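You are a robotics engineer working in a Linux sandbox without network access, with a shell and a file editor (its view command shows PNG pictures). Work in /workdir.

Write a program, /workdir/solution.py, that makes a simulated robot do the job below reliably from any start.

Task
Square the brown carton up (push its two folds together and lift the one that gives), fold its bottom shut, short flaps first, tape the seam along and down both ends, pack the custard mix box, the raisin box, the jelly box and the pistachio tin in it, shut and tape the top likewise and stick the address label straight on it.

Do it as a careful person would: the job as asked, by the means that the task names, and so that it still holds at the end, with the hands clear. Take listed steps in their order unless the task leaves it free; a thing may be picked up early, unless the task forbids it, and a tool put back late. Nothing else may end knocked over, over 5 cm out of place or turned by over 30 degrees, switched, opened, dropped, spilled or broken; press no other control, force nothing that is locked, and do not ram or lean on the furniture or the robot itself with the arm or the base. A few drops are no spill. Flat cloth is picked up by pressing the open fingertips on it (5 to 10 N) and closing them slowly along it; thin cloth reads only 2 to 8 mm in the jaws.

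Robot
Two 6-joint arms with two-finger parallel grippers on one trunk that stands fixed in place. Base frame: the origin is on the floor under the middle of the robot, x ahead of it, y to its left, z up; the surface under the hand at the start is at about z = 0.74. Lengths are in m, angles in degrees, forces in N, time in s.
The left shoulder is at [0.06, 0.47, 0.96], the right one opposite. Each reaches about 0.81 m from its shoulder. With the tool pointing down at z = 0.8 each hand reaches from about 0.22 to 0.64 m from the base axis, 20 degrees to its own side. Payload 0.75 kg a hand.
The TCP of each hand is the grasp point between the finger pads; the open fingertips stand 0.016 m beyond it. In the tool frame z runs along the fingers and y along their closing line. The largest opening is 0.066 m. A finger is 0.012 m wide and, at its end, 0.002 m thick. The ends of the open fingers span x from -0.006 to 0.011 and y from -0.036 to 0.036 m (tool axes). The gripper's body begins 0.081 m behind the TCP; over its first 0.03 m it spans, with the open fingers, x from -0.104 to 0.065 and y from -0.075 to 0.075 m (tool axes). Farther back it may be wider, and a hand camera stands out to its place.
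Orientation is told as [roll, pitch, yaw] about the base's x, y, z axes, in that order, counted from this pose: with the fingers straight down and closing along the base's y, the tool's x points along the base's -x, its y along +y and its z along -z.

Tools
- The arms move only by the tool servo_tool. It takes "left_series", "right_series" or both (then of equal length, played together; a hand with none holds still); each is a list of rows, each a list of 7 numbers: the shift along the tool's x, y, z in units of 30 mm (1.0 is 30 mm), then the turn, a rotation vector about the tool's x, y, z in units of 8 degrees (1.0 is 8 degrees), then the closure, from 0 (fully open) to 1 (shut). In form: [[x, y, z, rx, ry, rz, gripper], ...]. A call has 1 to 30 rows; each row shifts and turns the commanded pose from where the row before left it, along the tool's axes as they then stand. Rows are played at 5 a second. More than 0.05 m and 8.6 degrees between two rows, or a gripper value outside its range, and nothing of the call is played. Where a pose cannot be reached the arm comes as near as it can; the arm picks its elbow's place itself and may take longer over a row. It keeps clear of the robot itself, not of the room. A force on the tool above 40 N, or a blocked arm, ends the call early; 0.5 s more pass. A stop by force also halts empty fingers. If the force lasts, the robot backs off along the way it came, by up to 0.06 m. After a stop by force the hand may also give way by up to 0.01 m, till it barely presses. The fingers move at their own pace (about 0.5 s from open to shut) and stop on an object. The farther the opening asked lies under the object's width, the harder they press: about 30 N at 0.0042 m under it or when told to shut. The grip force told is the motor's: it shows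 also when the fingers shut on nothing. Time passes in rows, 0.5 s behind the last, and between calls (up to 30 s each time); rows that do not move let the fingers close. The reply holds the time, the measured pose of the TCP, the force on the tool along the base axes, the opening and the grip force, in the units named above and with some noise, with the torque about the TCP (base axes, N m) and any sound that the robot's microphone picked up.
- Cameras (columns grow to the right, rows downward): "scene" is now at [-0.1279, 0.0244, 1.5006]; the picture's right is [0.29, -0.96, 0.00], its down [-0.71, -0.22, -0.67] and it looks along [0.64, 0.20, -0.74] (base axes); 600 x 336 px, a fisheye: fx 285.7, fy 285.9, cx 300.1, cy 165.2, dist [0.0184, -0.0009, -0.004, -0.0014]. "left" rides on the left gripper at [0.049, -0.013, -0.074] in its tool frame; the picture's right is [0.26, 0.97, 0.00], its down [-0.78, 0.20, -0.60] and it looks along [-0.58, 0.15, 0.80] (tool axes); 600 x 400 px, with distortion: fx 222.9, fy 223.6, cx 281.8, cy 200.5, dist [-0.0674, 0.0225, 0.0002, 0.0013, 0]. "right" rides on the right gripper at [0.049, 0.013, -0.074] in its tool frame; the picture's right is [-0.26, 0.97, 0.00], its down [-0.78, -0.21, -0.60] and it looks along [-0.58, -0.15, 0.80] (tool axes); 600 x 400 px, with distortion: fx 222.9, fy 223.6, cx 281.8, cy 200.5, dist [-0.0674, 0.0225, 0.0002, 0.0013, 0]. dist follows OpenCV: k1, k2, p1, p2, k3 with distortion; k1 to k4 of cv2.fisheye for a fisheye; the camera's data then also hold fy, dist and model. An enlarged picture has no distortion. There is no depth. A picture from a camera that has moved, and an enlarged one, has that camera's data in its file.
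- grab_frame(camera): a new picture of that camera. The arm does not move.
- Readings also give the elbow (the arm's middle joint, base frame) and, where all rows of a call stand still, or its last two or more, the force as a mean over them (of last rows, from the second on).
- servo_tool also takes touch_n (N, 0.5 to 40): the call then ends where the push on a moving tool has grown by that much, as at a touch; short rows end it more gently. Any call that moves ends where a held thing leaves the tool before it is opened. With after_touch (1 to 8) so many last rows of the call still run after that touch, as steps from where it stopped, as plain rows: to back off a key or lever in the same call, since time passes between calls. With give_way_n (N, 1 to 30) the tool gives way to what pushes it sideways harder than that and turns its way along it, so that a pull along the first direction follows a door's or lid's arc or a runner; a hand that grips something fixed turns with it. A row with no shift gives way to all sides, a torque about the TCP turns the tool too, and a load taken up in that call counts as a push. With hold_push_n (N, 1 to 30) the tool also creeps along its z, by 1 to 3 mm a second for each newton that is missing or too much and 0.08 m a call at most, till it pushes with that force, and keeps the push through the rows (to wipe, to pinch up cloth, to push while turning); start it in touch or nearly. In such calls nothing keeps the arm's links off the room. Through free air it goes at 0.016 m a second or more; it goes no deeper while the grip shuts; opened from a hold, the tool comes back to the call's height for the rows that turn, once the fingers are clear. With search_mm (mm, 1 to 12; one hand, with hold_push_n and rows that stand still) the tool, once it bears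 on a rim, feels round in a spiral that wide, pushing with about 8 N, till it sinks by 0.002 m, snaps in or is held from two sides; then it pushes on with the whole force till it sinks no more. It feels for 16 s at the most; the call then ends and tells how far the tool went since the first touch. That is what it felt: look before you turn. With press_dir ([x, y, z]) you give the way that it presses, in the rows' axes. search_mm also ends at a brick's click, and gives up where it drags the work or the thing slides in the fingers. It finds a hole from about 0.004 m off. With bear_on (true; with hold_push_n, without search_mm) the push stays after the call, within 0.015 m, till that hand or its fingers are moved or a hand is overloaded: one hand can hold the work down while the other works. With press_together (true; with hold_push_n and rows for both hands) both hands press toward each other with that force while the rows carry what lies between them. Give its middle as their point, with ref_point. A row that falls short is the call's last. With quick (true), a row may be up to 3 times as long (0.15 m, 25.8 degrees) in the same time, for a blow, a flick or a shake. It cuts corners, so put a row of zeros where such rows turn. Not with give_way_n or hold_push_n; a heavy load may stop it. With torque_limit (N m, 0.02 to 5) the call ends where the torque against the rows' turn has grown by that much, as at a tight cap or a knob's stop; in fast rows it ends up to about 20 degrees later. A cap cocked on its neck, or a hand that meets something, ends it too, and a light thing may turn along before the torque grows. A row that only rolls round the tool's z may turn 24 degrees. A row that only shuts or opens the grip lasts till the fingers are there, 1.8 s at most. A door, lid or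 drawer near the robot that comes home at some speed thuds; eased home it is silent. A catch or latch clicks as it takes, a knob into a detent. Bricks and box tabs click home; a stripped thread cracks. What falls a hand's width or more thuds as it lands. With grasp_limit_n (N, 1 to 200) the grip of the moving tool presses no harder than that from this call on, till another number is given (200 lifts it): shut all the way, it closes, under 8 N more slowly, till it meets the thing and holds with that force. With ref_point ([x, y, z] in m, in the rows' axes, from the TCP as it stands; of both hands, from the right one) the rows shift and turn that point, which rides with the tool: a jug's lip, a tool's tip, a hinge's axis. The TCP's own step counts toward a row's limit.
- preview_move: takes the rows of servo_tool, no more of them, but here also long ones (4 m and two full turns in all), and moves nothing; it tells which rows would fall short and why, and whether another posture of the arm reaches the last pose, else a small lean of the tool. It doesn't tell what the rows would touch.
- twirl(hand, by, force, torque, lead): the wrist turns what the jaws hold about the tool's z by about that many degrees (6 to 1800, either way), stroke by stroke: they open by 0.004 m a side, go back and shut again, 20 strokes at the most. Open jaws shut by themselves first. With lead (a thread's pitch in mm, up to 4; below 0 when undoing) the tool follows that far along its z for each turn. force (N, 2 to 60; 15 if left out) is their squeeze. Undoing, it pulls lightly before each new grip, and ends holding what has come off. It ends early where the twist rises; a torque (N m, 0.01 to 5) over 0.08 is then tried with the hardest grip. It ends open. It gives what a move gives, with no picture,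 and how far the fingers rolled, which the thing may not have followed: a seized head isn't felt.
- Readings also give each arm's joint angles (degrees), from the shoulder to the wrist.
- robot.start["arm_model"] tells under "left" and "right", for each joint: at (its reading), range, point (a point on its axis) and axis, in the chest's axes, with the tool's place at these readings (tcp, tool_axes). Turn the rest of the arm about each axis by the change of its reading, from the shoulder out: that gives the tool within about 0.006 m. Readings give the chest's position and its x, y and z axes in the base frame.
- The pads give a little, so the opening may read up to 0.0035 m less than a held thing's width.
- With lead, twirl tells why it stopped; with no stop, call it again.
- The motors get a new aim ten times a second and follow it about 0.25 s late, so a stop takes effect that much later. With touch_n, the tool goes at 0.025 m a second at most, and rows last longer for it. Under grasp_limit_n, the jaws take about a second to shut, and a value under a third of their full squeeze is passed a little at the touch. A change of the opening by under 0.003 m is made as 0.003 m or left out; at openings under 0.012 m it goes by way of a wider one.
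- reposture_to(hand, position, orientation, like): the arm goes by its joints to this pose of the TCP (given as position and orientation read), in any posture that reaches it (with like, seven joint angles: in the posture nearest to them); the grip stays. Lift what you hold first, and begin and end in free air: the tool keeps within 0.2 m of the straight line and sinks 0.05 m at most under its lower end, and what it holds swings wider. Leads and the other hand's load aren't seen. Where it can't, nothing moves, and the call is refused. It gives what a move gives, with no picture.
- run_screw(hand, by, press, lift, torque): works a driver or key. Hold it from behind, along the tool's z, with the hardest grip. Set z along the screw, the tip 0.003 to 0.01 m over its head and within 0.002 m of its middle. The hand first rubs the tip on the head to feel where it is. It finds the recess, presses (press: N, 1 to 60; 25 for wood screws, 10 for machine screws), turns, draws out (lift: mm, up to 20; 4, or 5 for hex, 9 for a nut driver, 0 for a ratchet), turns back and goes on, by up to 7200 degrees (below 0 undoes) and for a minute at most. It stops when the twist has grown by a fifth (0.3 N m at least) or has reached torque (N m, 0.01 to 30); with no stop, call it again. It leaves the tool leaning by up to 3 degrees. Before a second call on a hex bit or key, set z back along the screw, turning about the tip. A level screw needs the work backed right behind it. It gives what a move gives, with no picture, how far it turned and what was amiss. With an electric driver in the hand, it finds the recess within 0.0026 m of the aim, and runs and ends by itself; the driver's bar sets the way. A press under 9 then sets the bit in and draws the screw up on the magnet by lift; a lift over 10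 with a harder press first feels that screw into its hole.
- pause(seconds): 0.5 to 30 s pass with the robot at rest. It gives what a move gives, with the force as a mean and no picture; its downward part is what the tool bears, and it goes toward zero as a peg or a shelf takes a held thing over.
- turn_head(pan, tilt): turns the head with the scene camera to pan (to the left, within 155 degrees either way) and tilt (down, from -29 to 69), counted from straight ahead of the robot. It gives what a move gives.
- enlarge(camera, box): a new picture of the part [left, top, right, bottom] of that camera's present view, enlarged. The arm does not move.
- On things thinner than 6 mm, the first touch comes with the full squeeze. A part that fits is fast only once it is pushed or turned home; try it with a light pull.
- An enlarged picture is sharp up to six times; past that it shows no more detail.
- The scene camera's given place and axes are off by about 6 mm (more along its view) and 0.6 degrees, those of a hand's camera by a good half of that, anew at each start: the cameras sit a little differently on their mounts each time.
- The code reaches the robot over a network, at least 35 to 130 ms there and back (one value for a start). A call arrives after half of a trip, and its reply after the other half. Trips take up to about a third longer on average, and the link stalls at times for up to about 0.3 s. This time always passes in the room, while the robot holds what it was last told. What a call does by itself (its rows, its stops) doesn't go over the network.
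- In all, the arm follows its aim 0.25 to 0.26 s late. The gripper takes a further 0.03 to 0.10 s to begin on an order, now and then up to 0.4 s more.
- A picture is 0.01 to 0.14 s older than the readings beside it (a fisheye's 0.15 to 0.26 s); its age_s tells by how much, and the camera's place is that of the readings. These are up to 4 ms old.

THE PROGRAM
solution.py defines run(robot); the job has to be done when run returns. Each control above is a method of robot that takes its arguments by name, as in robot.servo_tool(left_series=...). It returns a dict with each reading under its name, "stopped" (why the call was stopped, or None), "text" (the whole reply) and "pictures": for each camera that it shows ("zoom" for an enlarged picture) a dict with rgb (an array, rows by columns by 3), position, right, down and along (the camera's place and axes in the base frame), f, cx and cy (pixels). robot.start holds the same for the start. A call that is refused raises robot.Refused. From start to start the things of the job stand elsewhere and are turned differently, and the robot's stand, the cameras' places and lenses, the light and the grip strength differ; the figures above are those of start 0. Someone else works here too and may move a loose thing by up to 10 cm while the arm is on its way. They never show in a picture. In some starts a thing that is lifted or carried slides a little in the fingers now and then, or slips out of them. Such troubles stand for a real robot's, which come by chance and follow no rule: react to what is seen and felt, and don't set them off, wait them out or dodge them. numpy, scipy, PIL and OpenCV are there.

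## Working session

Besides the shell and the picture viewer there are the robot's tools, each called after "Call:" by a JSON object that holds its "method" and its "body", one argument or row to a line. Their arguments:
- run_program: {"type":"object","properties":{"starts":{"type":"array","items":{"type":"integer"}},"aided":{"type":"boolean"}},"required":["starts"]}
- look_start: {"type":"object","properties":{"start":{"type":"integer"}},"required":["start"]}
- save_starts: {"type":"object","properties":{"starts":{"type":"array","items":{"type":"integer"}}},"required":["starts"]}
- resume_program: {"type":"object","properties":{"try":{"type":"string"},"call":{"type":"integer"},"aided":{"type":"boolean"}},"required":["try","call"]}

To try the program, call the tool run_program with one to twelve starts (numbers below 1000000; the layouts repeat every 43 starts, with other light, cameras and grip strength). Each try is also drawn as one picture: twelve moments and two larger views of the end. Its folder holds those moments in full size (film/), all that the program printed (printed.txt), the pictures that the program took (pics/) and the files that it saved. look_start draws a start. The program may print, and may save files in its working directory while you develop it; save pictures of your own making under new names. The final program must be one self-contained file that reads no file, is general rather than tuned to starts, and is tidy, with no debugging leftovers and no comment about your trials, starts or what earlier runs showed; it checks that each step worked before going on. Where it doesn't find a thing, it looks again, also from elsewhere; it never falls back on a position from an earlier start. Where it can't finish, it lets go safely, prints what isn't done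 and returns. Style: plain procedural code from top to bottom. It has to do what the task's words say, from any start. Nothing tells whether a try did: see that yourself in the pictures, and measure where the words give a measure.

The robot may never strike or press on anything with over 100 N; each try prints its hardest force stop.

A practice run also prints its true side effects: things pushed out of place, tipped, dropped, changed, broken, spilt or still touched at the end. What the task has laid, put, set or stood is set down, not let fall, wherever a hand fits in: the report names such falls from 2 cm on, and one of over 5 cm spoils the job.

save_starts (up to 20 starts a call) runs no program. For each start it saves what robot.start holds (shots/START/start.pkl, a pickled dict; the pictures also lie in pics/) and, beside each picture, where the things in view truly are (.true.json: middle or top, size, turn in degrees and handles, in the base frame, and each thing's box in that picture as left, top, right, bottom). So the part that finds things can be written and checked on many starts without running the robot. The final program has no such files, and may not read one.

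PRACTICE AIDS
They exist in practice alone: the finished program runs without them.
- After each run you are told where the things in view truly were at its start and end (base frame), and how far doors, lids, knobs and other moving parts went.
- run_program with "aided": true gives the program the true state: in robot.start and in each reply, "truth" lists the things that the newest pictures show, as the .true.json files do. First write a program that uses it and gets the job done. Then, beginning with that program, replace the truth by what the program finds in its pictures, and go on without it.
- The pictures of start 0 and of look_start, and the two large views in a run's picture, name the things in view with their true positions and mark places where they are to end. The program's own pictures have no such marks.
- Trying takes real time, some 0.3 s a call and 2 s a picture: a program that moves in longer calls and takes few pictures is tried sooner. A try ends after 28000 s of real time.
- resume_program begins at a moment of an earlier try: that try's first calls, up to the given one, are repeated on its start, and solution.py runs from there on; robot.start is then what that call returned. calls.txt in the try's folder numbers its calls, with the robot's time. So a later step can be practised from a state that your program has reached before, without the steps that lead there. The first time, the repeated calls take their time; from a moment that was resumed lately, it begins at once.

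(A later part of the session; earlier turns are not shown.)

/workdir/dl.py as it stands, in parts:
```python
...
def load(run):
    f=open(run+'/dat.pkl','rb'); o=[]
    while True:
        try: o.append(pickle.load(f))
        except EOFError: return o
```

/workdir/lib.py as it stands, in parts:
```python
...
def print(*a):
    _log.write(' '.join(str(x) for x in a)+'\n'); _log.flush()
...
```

```bash
cd /workdir && for f in c.py sq.py e2.py t1.py f1.py f2.py g1.py g2.py tail.py b.sh dry.py dl.py l.sh m.sh; do echo "=== $f"; cat $f; done
```

```text
=== c.py
def T(n): return G.truth['brown carton'+(' '+n if n else '')]
def has(n): return 'brown carton '+n in G.truth
def carton():
    for n in ('back bottom flap','front top flap',''):
        if 'brown carton'+(' '+n if n else '') in G.truth: print('   ',n,{k:v for k,v in T(n).items() if k in ('centre','pivot','now','yaw','tilt')})
SIDE={'left':1,'right':-1}
def sync(*hs):
    for h in hs or SH: G.cmd[h]=pose(h)
def home_in(n=2,gain=1.,**T):
    for i in range(n):
        go(**{h:(G.cmd[h][0]+(t[0]-pose(h)[0])*gain,t[1]) for h,t in T.items()},hold=1)
def jaws(**g):
    G.grip.update(g); return play({h:[G.cmd[h]] for h in g})
def box():
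    t=T('inside'); u=A(-cd(t['yaw']),-sd(t['yaw']),0); u*=np.sign(u[1]); c=A(*t['top']); c[2]=.74
    return c,u,np.cross(u,Z)
def fl(): return ' '.join(f"{n}={T(n+' bottom flap')['now']}" for n in('left','right','front','back') if has(n+' bottom flap'))+f" w={wall()} c={T('inside')['top']} {T('inside')['yaw']}"
=== sq.py
def tipz(h): p,R=pose(h); return (p+R[:,2]*.016)[2]-.74
def crack():
    w=G.truth['brown carton back wall']; ax=-unit(w['axis']*A(1,1,0)); u=np.cross(Z,ax)
    fr=A(*w['pivot']); fr[2]=.74; fl=fr+u*.36
    G.grip['right']=1;G.grip['left']=1
    RLf=lambda a: frame(-u*sd(a)-Z*cd(a),x=-ax); RRf=lambda a: frame(u*sd(a)-Z*cd(a),x=-ax)
    RL,RR=RLf(22),RRf(35); hl,hr=1,8.3
    go(left=tip(fl+u*.01+Z*.2,RL),right=tip(fr-u*.01+Z*.2,RR))
    go(left=[tip(fl+u*.012+Z*.02,RL),tip(fl+u*.012+Z*.001*hl,RL)],right=[tip(fr-u*.012+Z*.02,RR),tip(fr-u*.012+Z*.001*hr,RR)],v=.012,hold=1)
    ref={'left':tip(fl+Z*.001*hl,RL)[0],'right':tip(fr+Z*.001*hr,RR)[0]}
    off={h:np.zeros(3) for h in SH}
    for i,(F,up) in enumerate(((0,0),(0,0),(3,0),(8,0),(15,0),(15,25))):
        T={}
        for h,sg,R in (('left',-1,RL),('right',1,RR)):
            e=(ref[h]-pose(h)[0])*Z
            if not (up and h=='right'): off[h]+=e*.6
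            T[h]=load_ff(h,(ref[h]+off[h]-u*sg*(.008 if i<2 else .003)+Z*up*.001*(h=='right'),R),u*sg*F)
        go(**T,v=.006,hold=1); brief(f'{tipz("right"):.4f} {wall()}')
    return ax,u,fl,RLf,RRf
def arc(ax,u,fl,RLf,RRf,th,F,shift,al,ar):
    l=fl-u*shift; f=l-u*(.21+.15*cd(th))+Z*(.004+.15*sd(th)); d=unit(l-f)
    return dict(left=load_ff('left',tip(l+u*.002+Z*.002,RLf(al)),-u*F),right=load_ff('right',tip(f,RRf(ar)),d*F))
=== e2.py
def run(robot):
    begin(robot)
    head(-8,55); p=snap()
    c=crack(); ax,u,fl,RLf,RRf=c
    for th,F,sh,al,ar in ((20,12,0,22,35),(30,9,.02,22,40),(45,6,.05,22,45),(60,4,.08,30,50),(75,3,.11,44,50),(90,3,.12,46,40),(98,3,.12,46,30)):
        go(**arc(*c,th,F,sh,al,ar),v=.01,hold=1); brief(f'{th} {wall()}')
    piv=fl-u*(.12+.21)+Z*.004
    def at(th,F,tl):
        f=piv-u*.15*cd(th)+Z*.15*sd(th); d=unit(-Z+u*.25)
        return load_ff('right',tip(f,RRf(tl)),d*F)
    go(right=at(100,8,25),v=.01,hold=1); brief(wall())
    go(left=rel('left',u*.06+Z*.06),v=.01,hold=1); brief(wall())
    go(left=(A(.3,.25,1.0),R0))
    for top in (120,145,170):
        for th in list(range(110,top+1,12))+[top]:
            go(right=at(th,5,15),v=.01,hold=1); brief(f'{th} {wall()}')
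        zoom(p,[.4,-.1,.8],100)
        note(robot.pause(seconds=2))
        for th in list(range(top-10,89,-15))+[88]:
            go(right=at(th,3,15),v=.01,hold=1); brief(f'back {th} {wall()}')
        if top==120: continue
        go(right=rel('right',Z*.03),v=.01,hold=4); brief(f'free {wall()}')
        zoom(p,[.4,-.1,.8],100)
        if wall()<70: break
        go(right=at(wall(),5,15),v=.01,hold=1)
=== t1.py
def stand_up(H,u,C1,u1,length,h='right',tl=12):
    """H: middle of the upper flap's hinge; length: from it to the far end"""
    ax=np.cross(u,Z); M0=np.column_stack([ax,u,Z]); yaw=np.degrees(np.arctan2(np.cross(u,u1)[2],u@u1))
    Rt=frame(A(cd(tl),0,-sd(tl)),x=Y*G.sx)
    def at(P,M,back=0): return (P-M@Rt[:,2]*(.035+back),M@Rt)
    G.grip[h]=0
    jgo(**{h:[at(H+Z*.08,M0,.07)]}); go(**{h:at(H,M0,.06)},hold=1); brief('near')
    go(**{h:at(H,M0)},v=.015,hold=1); brief('in')
    jaws(**{h:1}); brief(f'pinched {G.r[h+"_finger_gap"]}'); ang()
    M1=rot(Z,yaw)@M0; E1=A(C1[0],C1[1],.74)-M1[:,0]*.077; E0=H+ax*length; E0[2]=.74
    def path(ps,up):
        k=min(1,ps/50); M=rot(Z,yaw*k)@M0@rot(Y,ps)
        return at(E0+(E1-E0)*k+M@A(-length,0,.155)+Z*up,M)
    for seg in (((10,0),(20,.005),(30,.01)),((40,.015),(50,.015)),((60,.01),(70,.005)),((80,.003),(90,0))):
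        go(**{h:[path(*s) for s in seg]},v=.015,w=5,hold=1); brief(seg[-1]); carton(); zoom(G.pic,C1+Z*.86,90)
    jaws(**{h:0}); c=G.cmd[h]; go(**{h:(c[0]+Z*.08,rot(u1,-tl)@c[1])},hold=1); brief('free'); ang(); carton()
def run(robot):
    resume(robot,1,1); G.sx=SX
    go(right=rel('right',A(0,-.04,.05)))
    G.pic=snap()
    b=T('back bottom flap'); u=unit(A(*b['axis'])*A(1,1,0)); u*=np.sign(u[1])
    stand_up(A(*b['pivot']),u,A(.35,-.15,0),Y,.181)
    G.pic=snap(); zoom(G.pic,A(.38,-.15,.85),90); carton()
SX=-1
=== f1.py
def box():
    t=T('inside'); u=A(-cd(t['yaw']),-sd(t['yaw']),0); u*=np.sign(u[1]); c=A(*t['top']); c[2]=.74
    return c,u,np.cross(u,Z)
def fl(): return ' '.join(f"{n}={T(n+' bottom flap')['now']}" for n in('left','right','front','back') if has(n+' bottom flap'))+f" w={wall()} c={T('inside')['top']} {T('inside')['yaw']}"
def run(robot):
    resume(robot,1,0); G.pic=snap(); c,u,ax=box(); zh=.177
    G.grip.update(left=1,right=1)
    R={h:frame(-Z*cd(22+8*s)-u*s*sd(22+8*s),x=-u*s) for h,s in SIDE.items()}
    def at(a,z): return {h:tip(c+u*s*(.105-a)+Z*(zh+z),R[h]) for h,s in SIDE.items()}
    jgo(**at(-.04,.12)); go(**at(-.035,.045),hold=1); brief(fl())
    for a,z in((-.015,.045),(0,.045),(.015,.045),(.03,.042),(.035,.028),(.035,.012),(.035,0),(.033,-.01),(.03,-.02),(.027,-.027)):
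        r=go(**at(a,z),v=.008,hold=1); brief(f'{a} {z} '+fl())
        if r['stopped']: break
        if z in(.012,-.02): zoom(G.pic,c+Z*.18,70)
    note(robot.pause(seconds=2))
    go(**at(.035,.0),v=.008,hold=1); brief(fl())
    go(**at(.035,.07),v=.01,hold=1); brief(fl()); zoom(G.pic,c+Z*.18,70)
    note(robot.pause(seconds=10)); brief(fl())
=== f2.py
def run(robot):
    resume(robot,1,1); G.pic=snap(); c,u,ax=box(); zh=.181
    R={h:frame(-Z*cd(40)-u*s*sd(40),x=-u*s) for h,s in SIDE.items()}
    def at(b,z,o=.008): return {h:tip(c-ax*s*(.075-b)+Z*(zh+z)+u*s*o,R[h]) for h,s in SIDE.items()}
    jgo(**at(0,.115,.07)); go(**at(-.04,.11)); go(**at(-.04,.055),hold=1); home_in(1,**at(-.03,.055)); brief(fl())
    for a,z in((-.01,.055),(.005,.055),(.02,.055),(.035,.05),(.05,.04),(.055,.02),(.055,.005),(.055,-.01)):
        r=go(**at(a,z),v=.008,hold=1); brief(f'{a} {z} '+fl())
        if r['stopped']: break
        if a==.02 or z==-.01: zoom(G.pic,c+Z*.18,70)
    go(**at(.05,.09),v=.01,hold=1); brief(fl())
    go(**at(.05,.12,.12)); zoom(G.pic,c+Z*.18,70)
=== g1.py
def run(robot):
    begin(robot)
    go(right=(A(.3,-.3,1.0),R0),left=(A(.3,.25,1.0),R0)); head(-22,50); p=snap(); snap('right')
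    t=G.truth['red tape gun']; gx=A(cd(t['yaw']),sd(t['yaw']),0); gy=np.cross(Z,gx); H=A(*t['handles'][0])
    b=35; Rg=frame(-Z*cd(b)+gx*sd(b),x=-gx); P=H+gx*.028-Z*.003
    go(right=[(P-Rg[:,2]*.08+Z*.1,Rg),(P-Rg[:,2]*.05,Rg)],left=(A(.3,.25,1.0),R0),hold=2)
    settle('right',1); snap('right'); c=G.cmd['right']
    go(right=(c[0]+Rg[:,2]*.05,c[1]),v=.015,hold=2); brief()
    grip('right',1); show('gripped'); snap('right'); gun()
    go(right=rel('right',Z*.15),v=.02,hold=3); show('lifted'); snap('right'); gun()
    zoom(p,P+gx*.06+Z*.15,60)
    Gm=np.column_stack([gx,gy,Z]); RT=Gm.T@Rg; 
    def gp(roll,t,tilt):
        x=-Z*cd(tilt)+t*sd(tilt); z=-np.cross(t,Z); M=np.column_stack([x,np.cross(z,x),z])
        return roll-x*.21,M@RT
    t=A(cd(70),sd(70),0)
    T=gp(A(.42,-.18,.85),t,-30)
    print(ik('right',*T))
    r=note(robot.reposture_to(hand='right',position=list(T[0]),orientation=list(euler(T[1])))); G.cmd['right']=pose('right'); print(r['text'][:300])
    go(right=T,hold=2); show('hang'); snap('right'); p=snap(); gun()
    zoom(p,[.42,-.2,.9],70)
=== g2.py
def run(robot):
    resume(robot,0,1); G.gz=A(-.5,0,-.5)
    RL=frame(-Y*sd(35)-Z*cd(35),x=Y)
    go(left=[(A(.36,.15,.95),RL),(A(.36,.07,.84),RL)],right=rel('right',A(-.05,-.085,0)),hold=2)
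    p=snap(); snap('left'); c,M=gunpose()
    tl=A(.145,-.03,0); t=A(cd(75),sd(75),0)
    P,R=pose('right'); Tg=(M.T@(c+M@tl-P),M.T@R)
    def gp(roll,tilt):
        x=-Z*cd(tilt)+t*sd(tilt); z=-np.cross(t,Z); N=np.column_stack([x,np.cross(z,x),z])
        return roll-N@Tg[0],N@Tg[1]
    def obs(tag):
        q=snap('left'); c,M=gunpose(); tp=c+M@tl; zoom(q,tp-t*.02,50,'left'); brief(f'{tag} {tp} gz={M[:,2]} gx={M[:,0]}'); say(G.r)
    s=A(.385,-.26,.76)
    go(right=gp(s+Z*.03,-25),hold=2); brief()
    go(right=gp(s,-25),v=.006,hold=2); obs('near')
    def push(d,n,hold=0):
        R=G.cmd['right'][1]
        r=go(right=rel('right',d),v=.005,hold=hold,hold_push_n=n,press_dir=[float(x) for x in R.T@-Z]); say(r)
    push(0*Z,6,10); obs('press')
    push(t*.05,6); obs('50')
    push(t*.05,10); obs('100')
    go(right=rel('right',Z*.07),v=.008,hold=1); obs('up')
    p=snap(); zoom(p,[.42,-.2,.78],70); print([n for n in G.truth if 'tape' in n])
=== tail.py
_run=run
def run(robot):
    import traceback
    try: _run(robot)
    except Exception: print(traceback.format_exc()[-700:])
    if not getattr(G,'keep',0): robot.turn_head(pan=150,tilt=-20)
=== b.sh
#!/bin/bash
cat lib.py "$@" tail.py > solution.py; python3 -c "import ast;ast.parse(open('solution.py').read())"
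=== dry.py
"""dry.py RUNPREFIX N [truthrun truthN]: run solution.py on an ideal robot from the state logged at call N"""
import sys,glob,pickle,builtins,traceback,numpy as np
def state(prefix,n):
    f=open(glob.glob(f'/workdir/runs/{prefix}*')[0]+'/dat.pkl','rb'); best=None; tr={}
    while True:
        try: d=pickle.load(f)
        except EOFError: break
        if d[0]<=n:
            best=d[2]; tr.update({t['name']:t for t in d[2].get('truth',[])})
    return best,tr
st,tr=state(sys.argv[1],int(sys.argv[2]))
if len(sys.argv)>3: tr.update(state(sys.argv[3],int(sys.argv[4]))[1])
src=open('/workdir/solution.py').read().replace("open('log.txt','w')","open('/tmp/dry.log','w')").replace("open('dat.pkl','wb')","open('/dev/null','wb')")
L={}; exec(src,L); globals().update({k:L[k] for k in 'A ori euler ik fk Rot SH rot X Y Z near_q LO HI'.split()})
BOX={'rail':((-.022,-.075,-.125),(.022,.075,-.081)),'mount':((-.106,-.025,-.15),(0,.025,-.081)),'cam':((0,-.012,-.1),(.066,.012,-.07)),'motor':((-.03,-.03,-.23),(.03,.03,-.125)),'fing':((-.02,-.04,-.081),(.02,.04,-.04))}
def cloud(h,q):
    p,R,_=fk(h,q); P=[];N=[]
    for n,(a,b) in BOX.items():
        g=np.stack(np.meshgrid(*[np.linspace(x,y,max(2,int((y-x)/.02)+1)) for x,y in zip(a,b)]),-1).reshape(-1,3); g=g+(A(0,-.013 if h=='left' else .013,0) if n=='cam' else 0); P.append(p+g@R.T); N+=[n]*len(g)
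    return np.vstack(P),N
class Mock:
    def __init__(s):
        s.r=dict(st); s.r['truth']=list(tr.values()); s.r['stopped']=None; s.r['text']=''; s.start=dict(s.r); s.n=0
        s.P={h:(A(*st[h+'_position']),ori(st[h+'_orientation'])) for h in SH}; s.q={h:np.delete(st[h+'_joint angles'],2) for h in SH}
    def out(s):
        s.n+=1
        for h in SH:
            s.r[h+'_position']=list(s.P[h][0]); s.r[h+'_orientation']=list(euler(s.P[h][1])); s.r[h+'_joint angles']=list(np.insert(s.q[h],2,0)); s.r[h+'_force']=[0,0,0]
        pic=dict(rgb=np.zeros((336,600,3),np.uint8),position=A(-.13,0,1.5),right=-Y,down=A(-.8,0,-.6),along=A(.6,0,-.8),f=285,cx=300,cy=165)
        return {**s.r,'pictures':{k:pic for k in('scene','left','right','zoom')}}
    def servo_tool(s,left_series=None,right_series=None,**kw):
        S={h:x for h,x in(('left',left_series),('right',right_series)) if x}; gap=(9,);low={h:(9,) for h in SH}; w={h:999 for h in SH}; jump=0
        for i in range(len(next(iter(S.values())))):
            for h,x in S.items():
                r=x[i]; p,R=s.P[h]; assert np.linalg.norm(r[:3])*.03<=.05 and np.linalg.norm(r[3:6])*8<=8.6,r
                s.P[h]=(p+R@A(*r[:3])*.03,R@Rot.from_rotvec(np.radians(A(*r[3:6])*8)).as_matrix()); q=near_q(h,s.P[h],s.q[h]); jump=max(jump,np.abs(q-s.q[h]).max()); s.q[h]=q; w[h]=min(w[h],abs(q[4]))
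            C={h:cloud(h,s.q[h]) for h in SH}
            D=np.linalg.norm(C['left'][0][:,None]-C['right'][0][None],axis=2); a,b=np.unravel_index(D.argmin(),D.shape)
            gap=min(gap,(round(D[a,b],3),C['left'][1][a],C['right'][1][b]))
            for h in S: k=C[h][0][:,2].argmin(); low[h]=min(low[h],(round(C[h][0][k,2]-.74,3),C[h][1][k]))
        m=''
        if gap[0]<.025: m+=f' GAP{gap}'
        for h in S:
            if low[h][0]<.03: m+=f' LOW {h}{low[h]}'
            if w[h]<15: m+=f' SING {h} {w[h]:.0f}'
        if jump>15: m+=f' JUMP {jump:.0f}'
        if m or '-v' in sys.argv[0:1] or V: builtins.print(s.n+1,{h[0]:' '.join(str(int(x)) for x in s.q[h]) for h in S},m.replace('np.float64',''))
        return s.out()
    def reposture_to(s,hand,position,orientation,like=None):
        s.P[hand]=(A(*position),ori(orientation)); s.q[hand]=ik(hand,*s.P[hand]) if like is None else near_q(hand,s.P[hand],np.delete(like,2)); return s.out()
    def __getattr__(s,n): return lambda **k: s.out()
import os; V=os.environ.get('V')
try: L['_run'](Mock()); print('dry ok')
except Exception: print(traceback.format_exc()[-600:]); print(''.join(open('/tmp/dry.log').readlines()[-1:]))
=== dl.py
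import os,sys,pickle,glob
src=open('/workdir/lib.py').read().replace("_log=open('log.txt','w')","_log=sys.stdout").replace("_dat=open('dat.pkl','wb')","")
exec(src)
del print
def last(k=-1): return sorted(glob.glob('/workdir/runs/*'),key=lambda s:int(os.path.basename(s).split('_')[0]))[k]
def load(run):
    f=open(run+'/dat.pkl','rb'); o=[]
    while True:
        try: o.append(pickle.load(f))
        except EOFError: return o
=== l.sh
#!/bin/bash
R=$(ls -d runs/* | sort -V | tail -1); cat $R/log.txt
=== m.sh
#!/bin/bash
# m.sh pattern cols scale [skip] [run]
R=${5:-$(ls -d runs/* | sort -V | tail -1)}
rm -f v/m.png
python3 montage.py v/m.png ${2:-3} ${3:-0.7} $(for p in $1; do ls $R/pics/*$p.png; done | sort | tail -n +$((${4:-0}+1)))
```

View /workdir/start0/pics/000_scene.png

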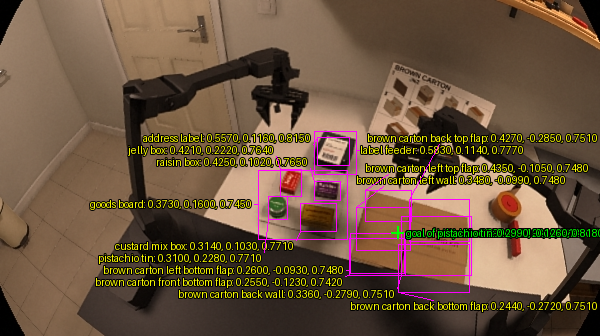

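```bash
cd /workdir && ls runs && ls runs/026_start19 && cat runs/026_start19/log.txt && cat runs/027*/log.txt && python3 -c "
import json
for t in json.load(open('shots/19/pics/000_scene.true.json'))['things']: print(t)
"
```

```text
002_start1
003_start0
004_start0
005_start0
006_start19
007_start19
008_start19
009_start19
010_start19
011_start19
012_start19
013_start19
014_start19
015_start19
016_start19
017_start19
018_start19
019_start19
020_start19
021_start19
022_start19
023_start19
024_start19
025_start19
026_start19
027_start19
calls.txt
dat.pkl
film
film.png
log.txt
pics
printed.txt
solution.py
[3] left=-0.0 right=0.0 front=-0.0 back=-1.4 w=88.5 c=[0.344, -0.127, 0.916] -92.0 | l [0.352 0.022 0.982] e=[2 1 6] F=[1 0 2] | r [ 0.34  -0.274  0.991] e=[ 1 -3 13] F=[0 0 3]
[4] -0.015 0.045 left=-0.0 right=0.0 front=-0.0 back=-1.4 w=88.5 c=[0.344, -0.127, 0.916] -92.0 | l [0.349 0.002 0.977] e=[0 1 1] F=[-4  5 -1] | r [ 0.336 -0.253  0.988] e=[-3 -3 10] F=[-3 -2  0]
[5] 0 0.045 left=7.2 right=8.1 front=-0.0 back=-1.4 w=88.4 c=[0.345, -0.124, 0.916] -92.0 | l [ 0.354 -0.008  0.976] e=[6 6 1] F=[-3  7  0] | r [ 0.34  -0.242  0.988] e=[ 0 -6 10] F=[-3 -5  0]
[6] 0.015 0.045 left=19.0 right=19.9 front=-0.0 back=-1.4 w=88.4 c=[0.345, -0.124, 0.916] -92.0 | l [ 0.359 -0.02   0.977] e=[12  9  1] F=[-4 10  0] | r [ 0.343 -0.229  0.988] e=[ 2 -8 10] F=[-3 -6  0]
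[7] 0.03 0.042 left=32.0 right=35.5 front=-0.0 back=-1.4 w=85.8 c=[0.345, -0.125, 0.916] -92.0 | l [ 0.359 -0.035  0.973] e=[12  9  0] F=[-4 10 -1] | r [ 0.344 -0.216  0.984] e=[  3 -10  10] F=[-2 -7  0]
[8] 0.035 0.028 left=42.7 right=46.7 front=-0.7 back=-1.4 w=85.6 c=[0.345, -0.124, 0.916] -92.0 | l [ 0.357 -0.043  0.967] e=[11  6  8] F=[-1  6  5] | r [ 0.346 -0.205  0.976] e=[ 4 -5 16] F=[ 0 -3  3]
[9] 0.035 0.012 left=54.3 right=57.7 front=-2.0 back=-2.5 w=85.6 c=[0.345, -0.124, 0.916] -92.0 | l [ 0.357 -0.049  0.958] e=[10  0 15] F=[2 0 8] | r [ 0.346 -0.201  0.964] e=[ 4  0 20] F=[ 0 -1  8]
[11] 0.035 0 left=62.0 right=66.7 front=-3.2 back=-4.3 w=85.6 c=[0.344, -0.124, 0.916] -92.0 | l [ 0.356 -0.052  0.952] e=[ 9 -2 21] F=[ 2 -1 12] | r [ 0.345 -0.198  0.955] e=[ 4  3 22] F=[ 0  1 11]
[12] 0.033 -0.01 left=72.8 right=75.4 front=-3.1 back=-4.1 w=86.6 c=[0.344, -0.126, 0.916] -92.0 | l [ 0.356 -0.053  0.944] e=[ 9 -6 23] F=[ 2 -3 13] | r [ 0.344 -0.197  0.946] e=[ 2  6 24] F=[ 0  1 12]
[13] 0.03 -0.02 left=107.4 right=95.0 front=-1.5 back=-1.4 w=87.4 c=[0.342, -0.127, 0.916] -92.0 | l [ 0.347 -0.05   0.924] e=[ 0 -6 13] F=[ 0 -1  6] | r [ 0.341 -0.199  0.931] e=[-1  7 19] F=[1 3 6]
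[15] 0.027 -0.027 left=120.7 right=105.6 front=-1.7 back=-1.4 w=87.4 c=[0.342, -0.127, 0.916] -92.0 | l [ 0.345 -0.048  0.916] e=[-2 -7 12] F=[ 1 -3  6] | r [ 0.341 -0.201  0.924] e=[ 0  7 18] F=[1 4 6]
[17] left=91.9 right=85.9 front=-1.5 back=-1.4 w=87.4 c=[0.344, -0.127, 0.916] -92.0 | l [ 0.347 -0.05   0.933] e=[0 0 2] F=[-4  6  0] | r [ 0.342 -0.202  0.938] e=[ 1 -1  5] F=[ 0  0 -1]
[18] left=68.7 right=59.5 front=-1.5 back=-1.4 w=87.4 c=[0.344, -0.127, 0.916] -92.0 | l [ 0.347 -0.05   0.983] e=[  0  -1 -18] F=[ 1 -1 -4] | r [ 0.34  -0.203  1.005] e=[-1 -2  3] F=[ 0  0 -3]
[20] left=68.7 right=59.5 front=-1.5 back=-1.4 w=87.4 c=[0.344, -0.127, 0.916] -92.0 | l [ 0.348 -0.05   0.987] e=[  1  -1 -13] F=[ 1 -3 -1] | r [ 0.341 -0.203  1.008] e=[-1 -2  6] F=[1 2 0]
[5] left=68.7 right=59.5 front=-1.5 back=-1.4 w=87.4 c=[0.344, -0.127, 0.916] -92.0 | l [ 0.24  -0.105  0.987] e=[ 0  0 18] F=[0 0 2] | r [ 0.45  -0.148  0.982] e=[1 1 5] F=[3 1 0]
[6] -0.01 0.055 left=68.7 right=59.5 front=0.7 back=1.0 w=87.5 c=[0.339, -0.128, 0.916] -94.0 | l [ 0.255 -0.106  1.001] e=[-5  0 13] F=[-3  6 -2] | r [ 0.432 -0.148  0.988] e=[4 1 0] F=[ 6  2 -1]
[7] 0.005 0.055 left=68.6 right=59.5 front=4.8 back=5.5 w=90.1 c=[0.338, -0.134, 0.916] -98.0 | l [ 0.262 -0.108  1.002] e=[-13  -2  14] F=[-5  8  0] | r [ 0.422 -0.151  0.99 ] e=[ 9 -3  1] F=[9 2 1]
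[8] 0.02 0.055 left=68.6 right=59.5 front=4.4 back=6.0 w=90.4 c=[0.335, -0.142, 0.916] -100.0 | l [ 0.259 -0.114  1.002] e=[-30  -7  14] F=[-10  10   0] | r [ 0.416 -0.16   0.991] e=[ 18 -13   3] F=[12 -2  1]
[10] 0.035 0.05 left=68.6 right=59.6 front=4.5 back=6.1 w=90.4 c=[0.332, -0.15, 0.916] -101.0 | l [ 0.257 -0.121  1.002] e=[-48 -13  19] F=[-16  15   4] | r [ 0.413 -0.168  0.992] e=[ 30 -21   9] F=[17 -3  5]
[11] 0.05 0.04 left=68.7 right=59.7 front=4.6 back=6.2 w=90.4 c=[0.328, -0.156, 0.916] -99.0 | l [ 0.252 -0.129  1.003] e=[-67 -21  30] F=[-21  19  10] | r [ 0.411 -0.172  0.994] e=[ 42 -26  20] F=[23 -4 13]
[12] 0.055 0.02 left=68.7 right=59.8 front=4.6 back=6.2 w=90.4 c=[0.331, -0.158, 0.916] -97.0 | l [ 0.255 -0.133  1.002] e=[-70 -25  49] F=[-18  20  20] | r [ 0.416 -0.173  0.994] e=[ 52 -27  41] F=[22 -8 29]
STOP 13 stopped in row 2 (right hand): the force on the tool passed its limit at 40 N (the readings are from after the stop); the commanded pose is now the measured one
[13] 0.055 0.005 left=68.7 right=59.6 front=4.4 back=2.6 w=90.3 c=[0.328, -0.159, 0.916] -96.0 | l [ 0.25  -0.135  1.002] e=[0 0 0] F=[-2  2  0] | r [ 0.419 -0.173  0.995] e=[0 0 0] F=[3 1 3]
[14] left=68.5 right=59.4 front=0.9 back=2.1 w=90.8 c=[0.308, -0.141, 0.922] -108.0 | l [ 0.29  -0.117  1.026] e=[-30  -9   2] F=[-4  6 -1] | r [ 0.38  -0.158  1.015] e=[ 12 -12  -8] F=[3 3 0]
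{'name': 'brown carton', 'centre': [0.397, -0.025, 0.742], 'size': [0.21, 0.106, 0.004], 'yaw': -90.0, 'tilt': 0, 'foot_top_z': [0.74, 0.743]}
{'name': 'custard mix box', 'centre': [0.288, 0.195, 0.771], 'size': [0.095, 0.052, 0.042], 'yaw': -87.0, 'tilt': 0, 'foot_top_z': [0.75, 0.792], 'box': [319, 154, 356, 187]}
{'name': 'brown carton inside', 'top': [0.35, -0.025, 0.818], 'size': [0.198, 0.138], 'yaw': -90.0}
{'name': 'raisin box', 'centre': [0.398, 0.19, 0.765], 'size': [0.072, 0.046, 0.03], 'yaw': -87.0, 'tilt': 0, 'foot_top_z': [0.75, 0.78], 'box': [342, 136, 368, 160]}
{'name': 'jelly box', 'centre': [0.398, 0.31, 0.764], 'size': [0.078, 0.05, 0.028], 'yaw': -3.0, 'tilt': 0, 'foot_top_z': [0.75, 0.778], 'box': [310, 119, 336, 145]}
{'name': 'pistachio tin', 'centre': [0.288, 0.32, 0.771], 'size': [0.055, 0.055, 0.043], 'yaw': -90.0, 'tilt': 0, 'foot_top_z': [0.75, 0.793], 'box': [294, 141, 312, 163]}
{'name': 'address label', 'centre': [0.572, 0.2, 0.815], 'size': [0.076, 0.114, 0.0], 'yaw': -90.0, 'tilt': 0, 'foot_top_z': [0.814, 0.816], 'box': [360, 91, 394, 120]}
{'name': 'brown carton left bottom flap', 'centre': [0.31, 0.005, 0.748], 'handles': [[0.28, -0.019, 0.749]], 'moves': 'turns', 'axis': [0.0, -1.0, 0.03], 'pivot': [0.348, 0.005, 0.748], 'now': 0.0, 'shut_open': [90.0, 0.0], 'box': [368, 179, 420, 221]}
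{'name': 'brown carton front bottom flap', 'centre': [0.306, -0.025, 0.742], 'handles': [[0.276, 0.009, 0.742]], 'moves': 'turns', 'axis': [0.0, 1.0, 0.0], 'pivot': [0.344, -0.025, 0.742], 'now': 0.0, 'shut_open': [90.0, 0.0], 'box': [366, 196, 428, 235]}
{'name': 'brown carton left wall', 'centre': [0.397, 0.005, 0.748], 'moves': 'turns', 'axis': [-1.0, 0.0, 0.0], 'pivot': [0.397, -0.07, 0.749], 'now': 2.0, 'shut_open': [90.0, 0.0], 'box': [378, 156, 431, 201]}
{'name': 'brown carton back bottom flap', 'centre': [0.306, -0.175, 0.751], 'handles': [[0.276, -0.209, 0.751]], 'moves': 'turns', 'axis': [0.0, -1.0, 0.0], 'pivot': [0.344, -0.175, 0.751], 'now': 0.0, 'shut_open': [90.0, 0.0], 'box': [410, 199, 478, 260]}
{'name': 'brown carton back wall', 'centre': [0.397, -0.175, 0.751], 'moves': 'turns', 'axis': [-1.0, 0.0, 0.0], 'pivot': [0.397, -0.28, 0.749], 'now': 178.0, 'shut_open': [90.0, 0.0], 'box': [418, 175, 486, 238]}
{'name': 'brown carton left top flap', 'centre': [0.485, 0.005, 0.748], 'handles': [[0.515, 0.005, 0.748]], 'moves': 'turns', 'axis': [0.0, 1.0, -0.03], 'pivot': [0.447, 0.005, 0.748], 'now': 0.0, 'shut_open': [90.0, 0.0], 'box': [391, 142, 435, 176]}
{'name': 'brown carton front top flap', 'centre': [0.489, -0.025, 0.742], 'handles': [[0.519, -0.025, 0.742]], 'moves': 'turns', 'axis': [0.0, -1.0, 0.0], 'pivot': [0.451, -0.025, 0.742], 'now': 0.0, 'shut_open': [90.0, 0.0]}
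{'name': 'brown carton back top flap', 'centre': [0.489, -0.175, 0.751], 'handles': [[0.519, -0.175, 0.751]], 'moves': 'turns', 'axis': [0.0, 1.0, 0.0], 'pivot': [0.451, -0.175, 0.751], 'now': 0.0, 'shut_open': [90.0, 0.0], 'box': [431, 163, 488, 208]}
{'name': 'goods board', 'centre': [0.348, 0.25, 0.745], 'size': [0.24, 0.21, 0.01], 'yaw': -90.0, 'tilt': 0, 'foot_top_z': [0.74, 0.75], 'box': [282, 118, 377, 196]}
```

```bash
cd /workdir && ls v && for r in 003_start0 004_start0 016_start19 017_start19 018_start19; do echo $r; ls runs/$r/pics | grep png | tr '\n' ' '; echo; done
```

```text
m1.png
003_start0
000_left.png 000_right.png 000_scene.png 003_scene.png 004_zoom.png 005_zoom.png 006_zoom.png 007_zoom.png 008_zoom.png 009_zoom.png 010_zoom.png 011_zoom.png 012_zoom.png 
004_start0
000_left.png 000_right.png 000_scene.png 007_scene.png 008_zoom.png 010_right.png 011_zoom.png 013_right.png 014_zoom.png 017_right.png 018_zoom.png 022_right.png 023_zoom.png 024_scene.png 025_zoom.png 028_scene.png 029_zoom.png 031_scene.png 032_zoom.png 
016_start19
000_left.png 000_right.png 000_scene.png 003_scene.png 004_right.png 007_right.png 011_right.png 013_right.png 014_zoom.png 018_right.png 019_scene.png 020_zoom.png 
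017_start19
022_zoom.png 025_scene.png 026_left.png 028_left.png 029_zoom.png 031_left.png 032_zoom.png 035_left.png 036_zoom.png 
018_start19
023_zoom.png 025_scene.png 026_left.png 028_left.png 029_zoom.png 031_left.png 032_zoom.png 035_left.png 036_zoom.png 038_left.png 039_zoom.png 
```

```bash
cd /workdir && cat montage.py; python3 montage.py v/m.png 4 0.6 runs/003_start0/pics/0{04,05,06,07,08,09,10,11}_zoom.png; python3 montage.py v/m2.png 3 0.7 runs/004_start0/pics/0{11,14,18,23}_zoom.png runs/018_start19/pics/0{29,36}_zoom.png
```

```text
import sys
from PIL import Image, ImageDraw
def montage(files,out,cols=3,scale=1.0):
    ims=[Image.open(f).convert('RGB') for f in files]
    import json,os
    for k,f in enumerate(files):
        j=f[:-4]+'.json'
        if os.path.exists(j):
            d=json.load(open(j))
            if d.get('down',[0,0,-1])[2]>0.2: ims[k]=ims[k].rotate(180)
    w=int(max(i.width for i in ims)*scale);h=int(max(i.height for i in ims)*scale)
    rows=(len(ims)+cols-1)//cols
    M=Image.new('RGB',(w*cols,h*rows))
    for k,(i,f) in enumerate(zip(ims,files)):
        i=i.resize((int(i.width*scale),int(i.height*scale)),Image.LANCZOS)
        ImageDraw.Draw(i).text((3,3),'/'.join(f.split('/')[-3:]),fill=(0,255,0))
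        M.paste(i,((k%cols)*w,(k//cols)*h))
    M.save(out)
if __name__=='__main__':
    montage(sys.argv[4:],sys.argv[1],int(sys.argv[2]),float(sys.argv[3]))
```

View /workdir/v/m.png

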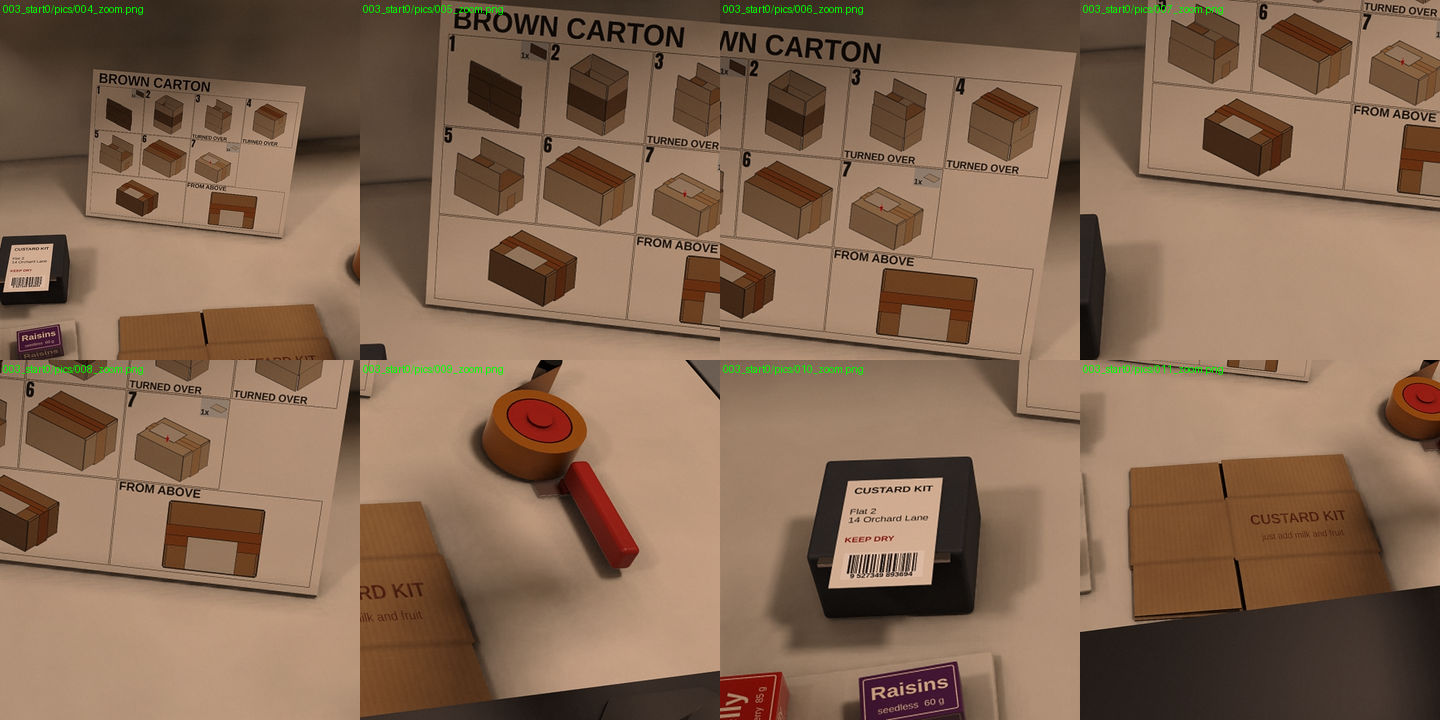

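View /workdir/v/m2.png

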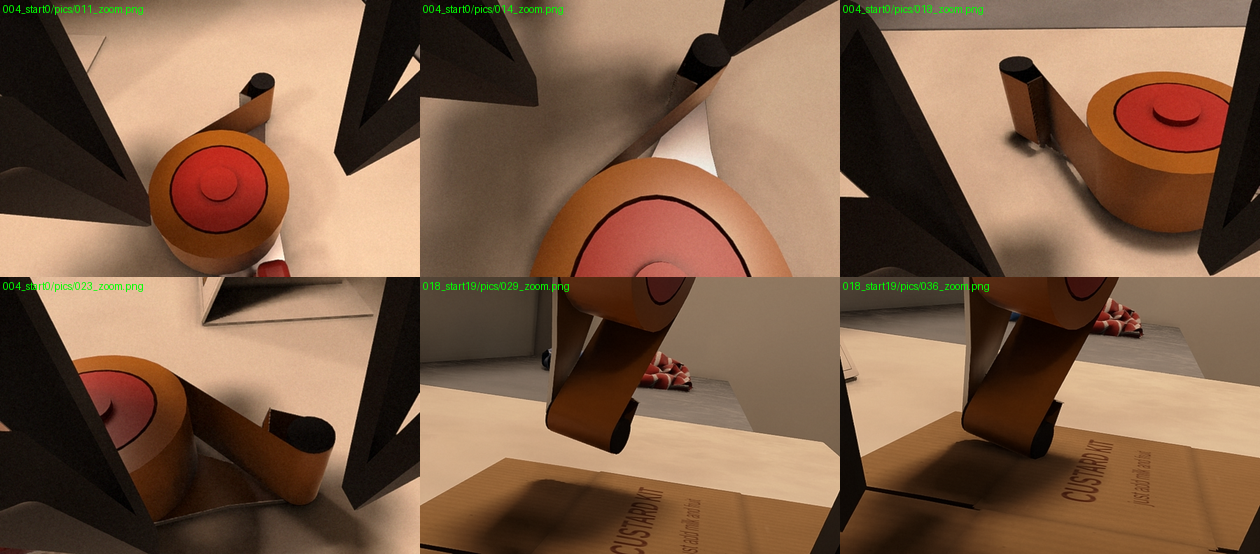

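```bash
cd /workdir && python3 - <<'E'
import pickle,numpy as np
for n in range(20):
    s=pickle.load(open(f'shots/{n}/start.pkl','rb'))
    print(n,s['chest position'],np.round(s['chest axes'],3).tolist() if n<2 else '',s['left_position'],s['right_position'],s['head pan, tilt'])
print([k for k in s])
print(s['arm_model']['left'])
print({k:(v if k!='rgb' else v.shape) for k,v in s['pictures']['scene'].items()})
E
```

```text
0 [0.0001, -0.0, 0.9601] [[1.0, 0.0, 0.0], [0.0, 1.0, 0.0], [0.0, 0.0, 1.0]] [0.4532, 0.2563, 0.9779] [0.3303, -0.1224, 0.9925] [17.1, 47.9]
1 [0.0001, -0.0001, 0.96] [[1.0, 0.0, 0.0], [0.0, 1.0, 0.0], [0.0, 0.0, 1.0]] [0.3637, 0.204, 1.0288] [0.2785, -0.0759, 1.0425] [-8.2, 65.0]
2 [0.0, -0.0002, 0.9601]  [0.4011, 0.5854, 0.9373] [0.3445, -0.3825, 1.0761] [-2.1, 67.6]
3 [0.0, -0.0001, 0.9599]  [0.3705, 0.1918, 1.0236] [0.3273, -0.1307, 1.0353] [7.5, 56.9]
4 [0.0001, 0.0001, 0.9599]  [0.3306, 0.1226, 1.0484] [0.3325, -0.117, 0.9897] [-28.6, 47.0]
5 [-0.0002, -0.0001, 0.9598]  [0.3151, 0.1603, 1.0609] [0.3743, -0.1835, 1.0081] [12.8, 54.6]
6 [-0.0001, 0.0, 0.9599]  [0.3066, 0.1769, 1.059] [0.2855, -0.045, 1.0753] [34.7, 68.8]
7 [-0.0002, -0.0001, 0.9601]  [0.3307, 0.1232, 0.9913] [0.323, -0.1407, 1.0139] [-10.2, 40.8]
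8 [-0.0, -0.0001, 0.9599]  [0.3839, 0.3372, 1.0526] [0.2782, -0.0747, 1.0719] [15.7, 28.2]
9 [0.0001, 0.0001, 0.9602]  [0.2617, 0.1237, 1.0784] [0.3269, -0.1328, 1.0164] [12.8, 64.6]
10 [0.0, -0.0001, 0.9599]  [0.4195, 0.264, 1.008] [0.2824, -0.0573, 1.0497] [29.1, 45.8]
11 [0.0, -0.0001, 0.9598]  [0.2674, 0.1105, 1.0732] [0.3683, -0.1945, 1.0156] [25.0, 68.8]
12 [0.0, 0.0001, 0.96]  [0.3434, 0.2378, 1.0465] [0.2827, -0.0568, 0.9496] [23.9, 50.9]
13 [-0.0, -0.0002, 0.9599]  [0.4578, 0.3443, 0.9867] [0.2785, -0.0733, 1.0353] [-8.4, 56.3]
14 [-0.0, -0.0, 0.9601]  [0.388, 0.2657, 1.02] [0.349, -0.0468, 0.9796] [-3.7, 56.7]
15 [0.0001, 0.0, 0.9599]  [0.2819, 0.0594, 1.0556] [0.3809, -0.1684, 0.98] [-23.9, 48.3]
16 [-0.0, 0.0002, 0.96]  [0.3011, 0.1855, 1.0749] [0.3463, -0.0667, 0.9954] [20.3, 57.9]
17 [-0.0001, -0.0001, 0.9599]  [0.3682, 0.2693, 0.9817] [0.3492, -0.0498, 1.0154] [28.1, 68.8]
18 [-0.0001, 0.0001, 0.9601]  [0.4124, 0.3612, 1.0482] [0.2877, -0.0247, 1.0422] [10.2, 66.0]
19 [-0.0, 0.0, 0.9601]  [0.3424, 0.2397, 1.0663] [0.2859, -0.0316, 0.9497] [33.3, 57.5]
['stopped', 'text', 'time_s', 'left_position', 'left_orientation', 'left_force', 'left_torque', 'left_finger_gap', 'left_finger_force', 'left_joint angles', 'left_elbow', 'right_position', 'right_orientation', 'right_force', 'right_torque', 'right_finger_gap', 'right_finger_force', 'right_joint angles', 'right_elbow', 'chest position', 'chest axes', 'head pan, tilt', 'pictures', 'arm_model']
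{'at': [39.25, 1.48, 0.0, 87.04, -0.11, 92.27, 39.11], 'range': [[-175.0, 175.0], [-104.0, 70.0], [0.0, 0.0], [2.0, 178.0], [-175.0, 175.0], [-105.0, 126.0], [-175.0, 175.0]], 'point': [[0.06, 0.47, -0.048], [0.06, 0.47, 0.0], [0.06, 0.47, 0.0], [0.1121, 0.4274, 0.2984], [0.2669, 0.3009, 0.3035], [0.3443, 0.2377, 0.3061], [0.3433, 0.2388, 0.2014]], 'axis': [[0.0, 0.0, -1.0], [0.6327, 0.7744, 0.0], [0.0, 0.0, 0.0], [0.6327, 0.7744, 0.0], [-0.7741, 0.6325, -0.0258], [0.6327, 0.7744, 0.0019], [0.0095, -0.0102, 0.9999]], 'slides': [False, False, False, False, False, False, False], 'tcp': [0.3425, 0.2397, 0.1064], 'tool_axes': [[-1.0, 0.0016, 0.0087], [0.0017, 0.9999, 0.0102], [-0.0087, 0.0102, -0.9999]]}
{'position': array([-0.1463,  0.0398,  1.4876]), 'right': array([ 0.5489, -0.8359,  0.    ]), 'down': array([-0.7048, -0.4628, -0.5376]), 'along': array([ 0.4494,  0.2951, -0.8432]), 'f': 285.7, 'cx': 300.1, 'cy': 165.2, 'fy': 285.9, 'dist': array([ 0.0184, -0.0009, -0.004 , -0.0014]), 'model': 'fisheye', 'age_s': 0.21, 'rgb': (336, 600, 3)}
```

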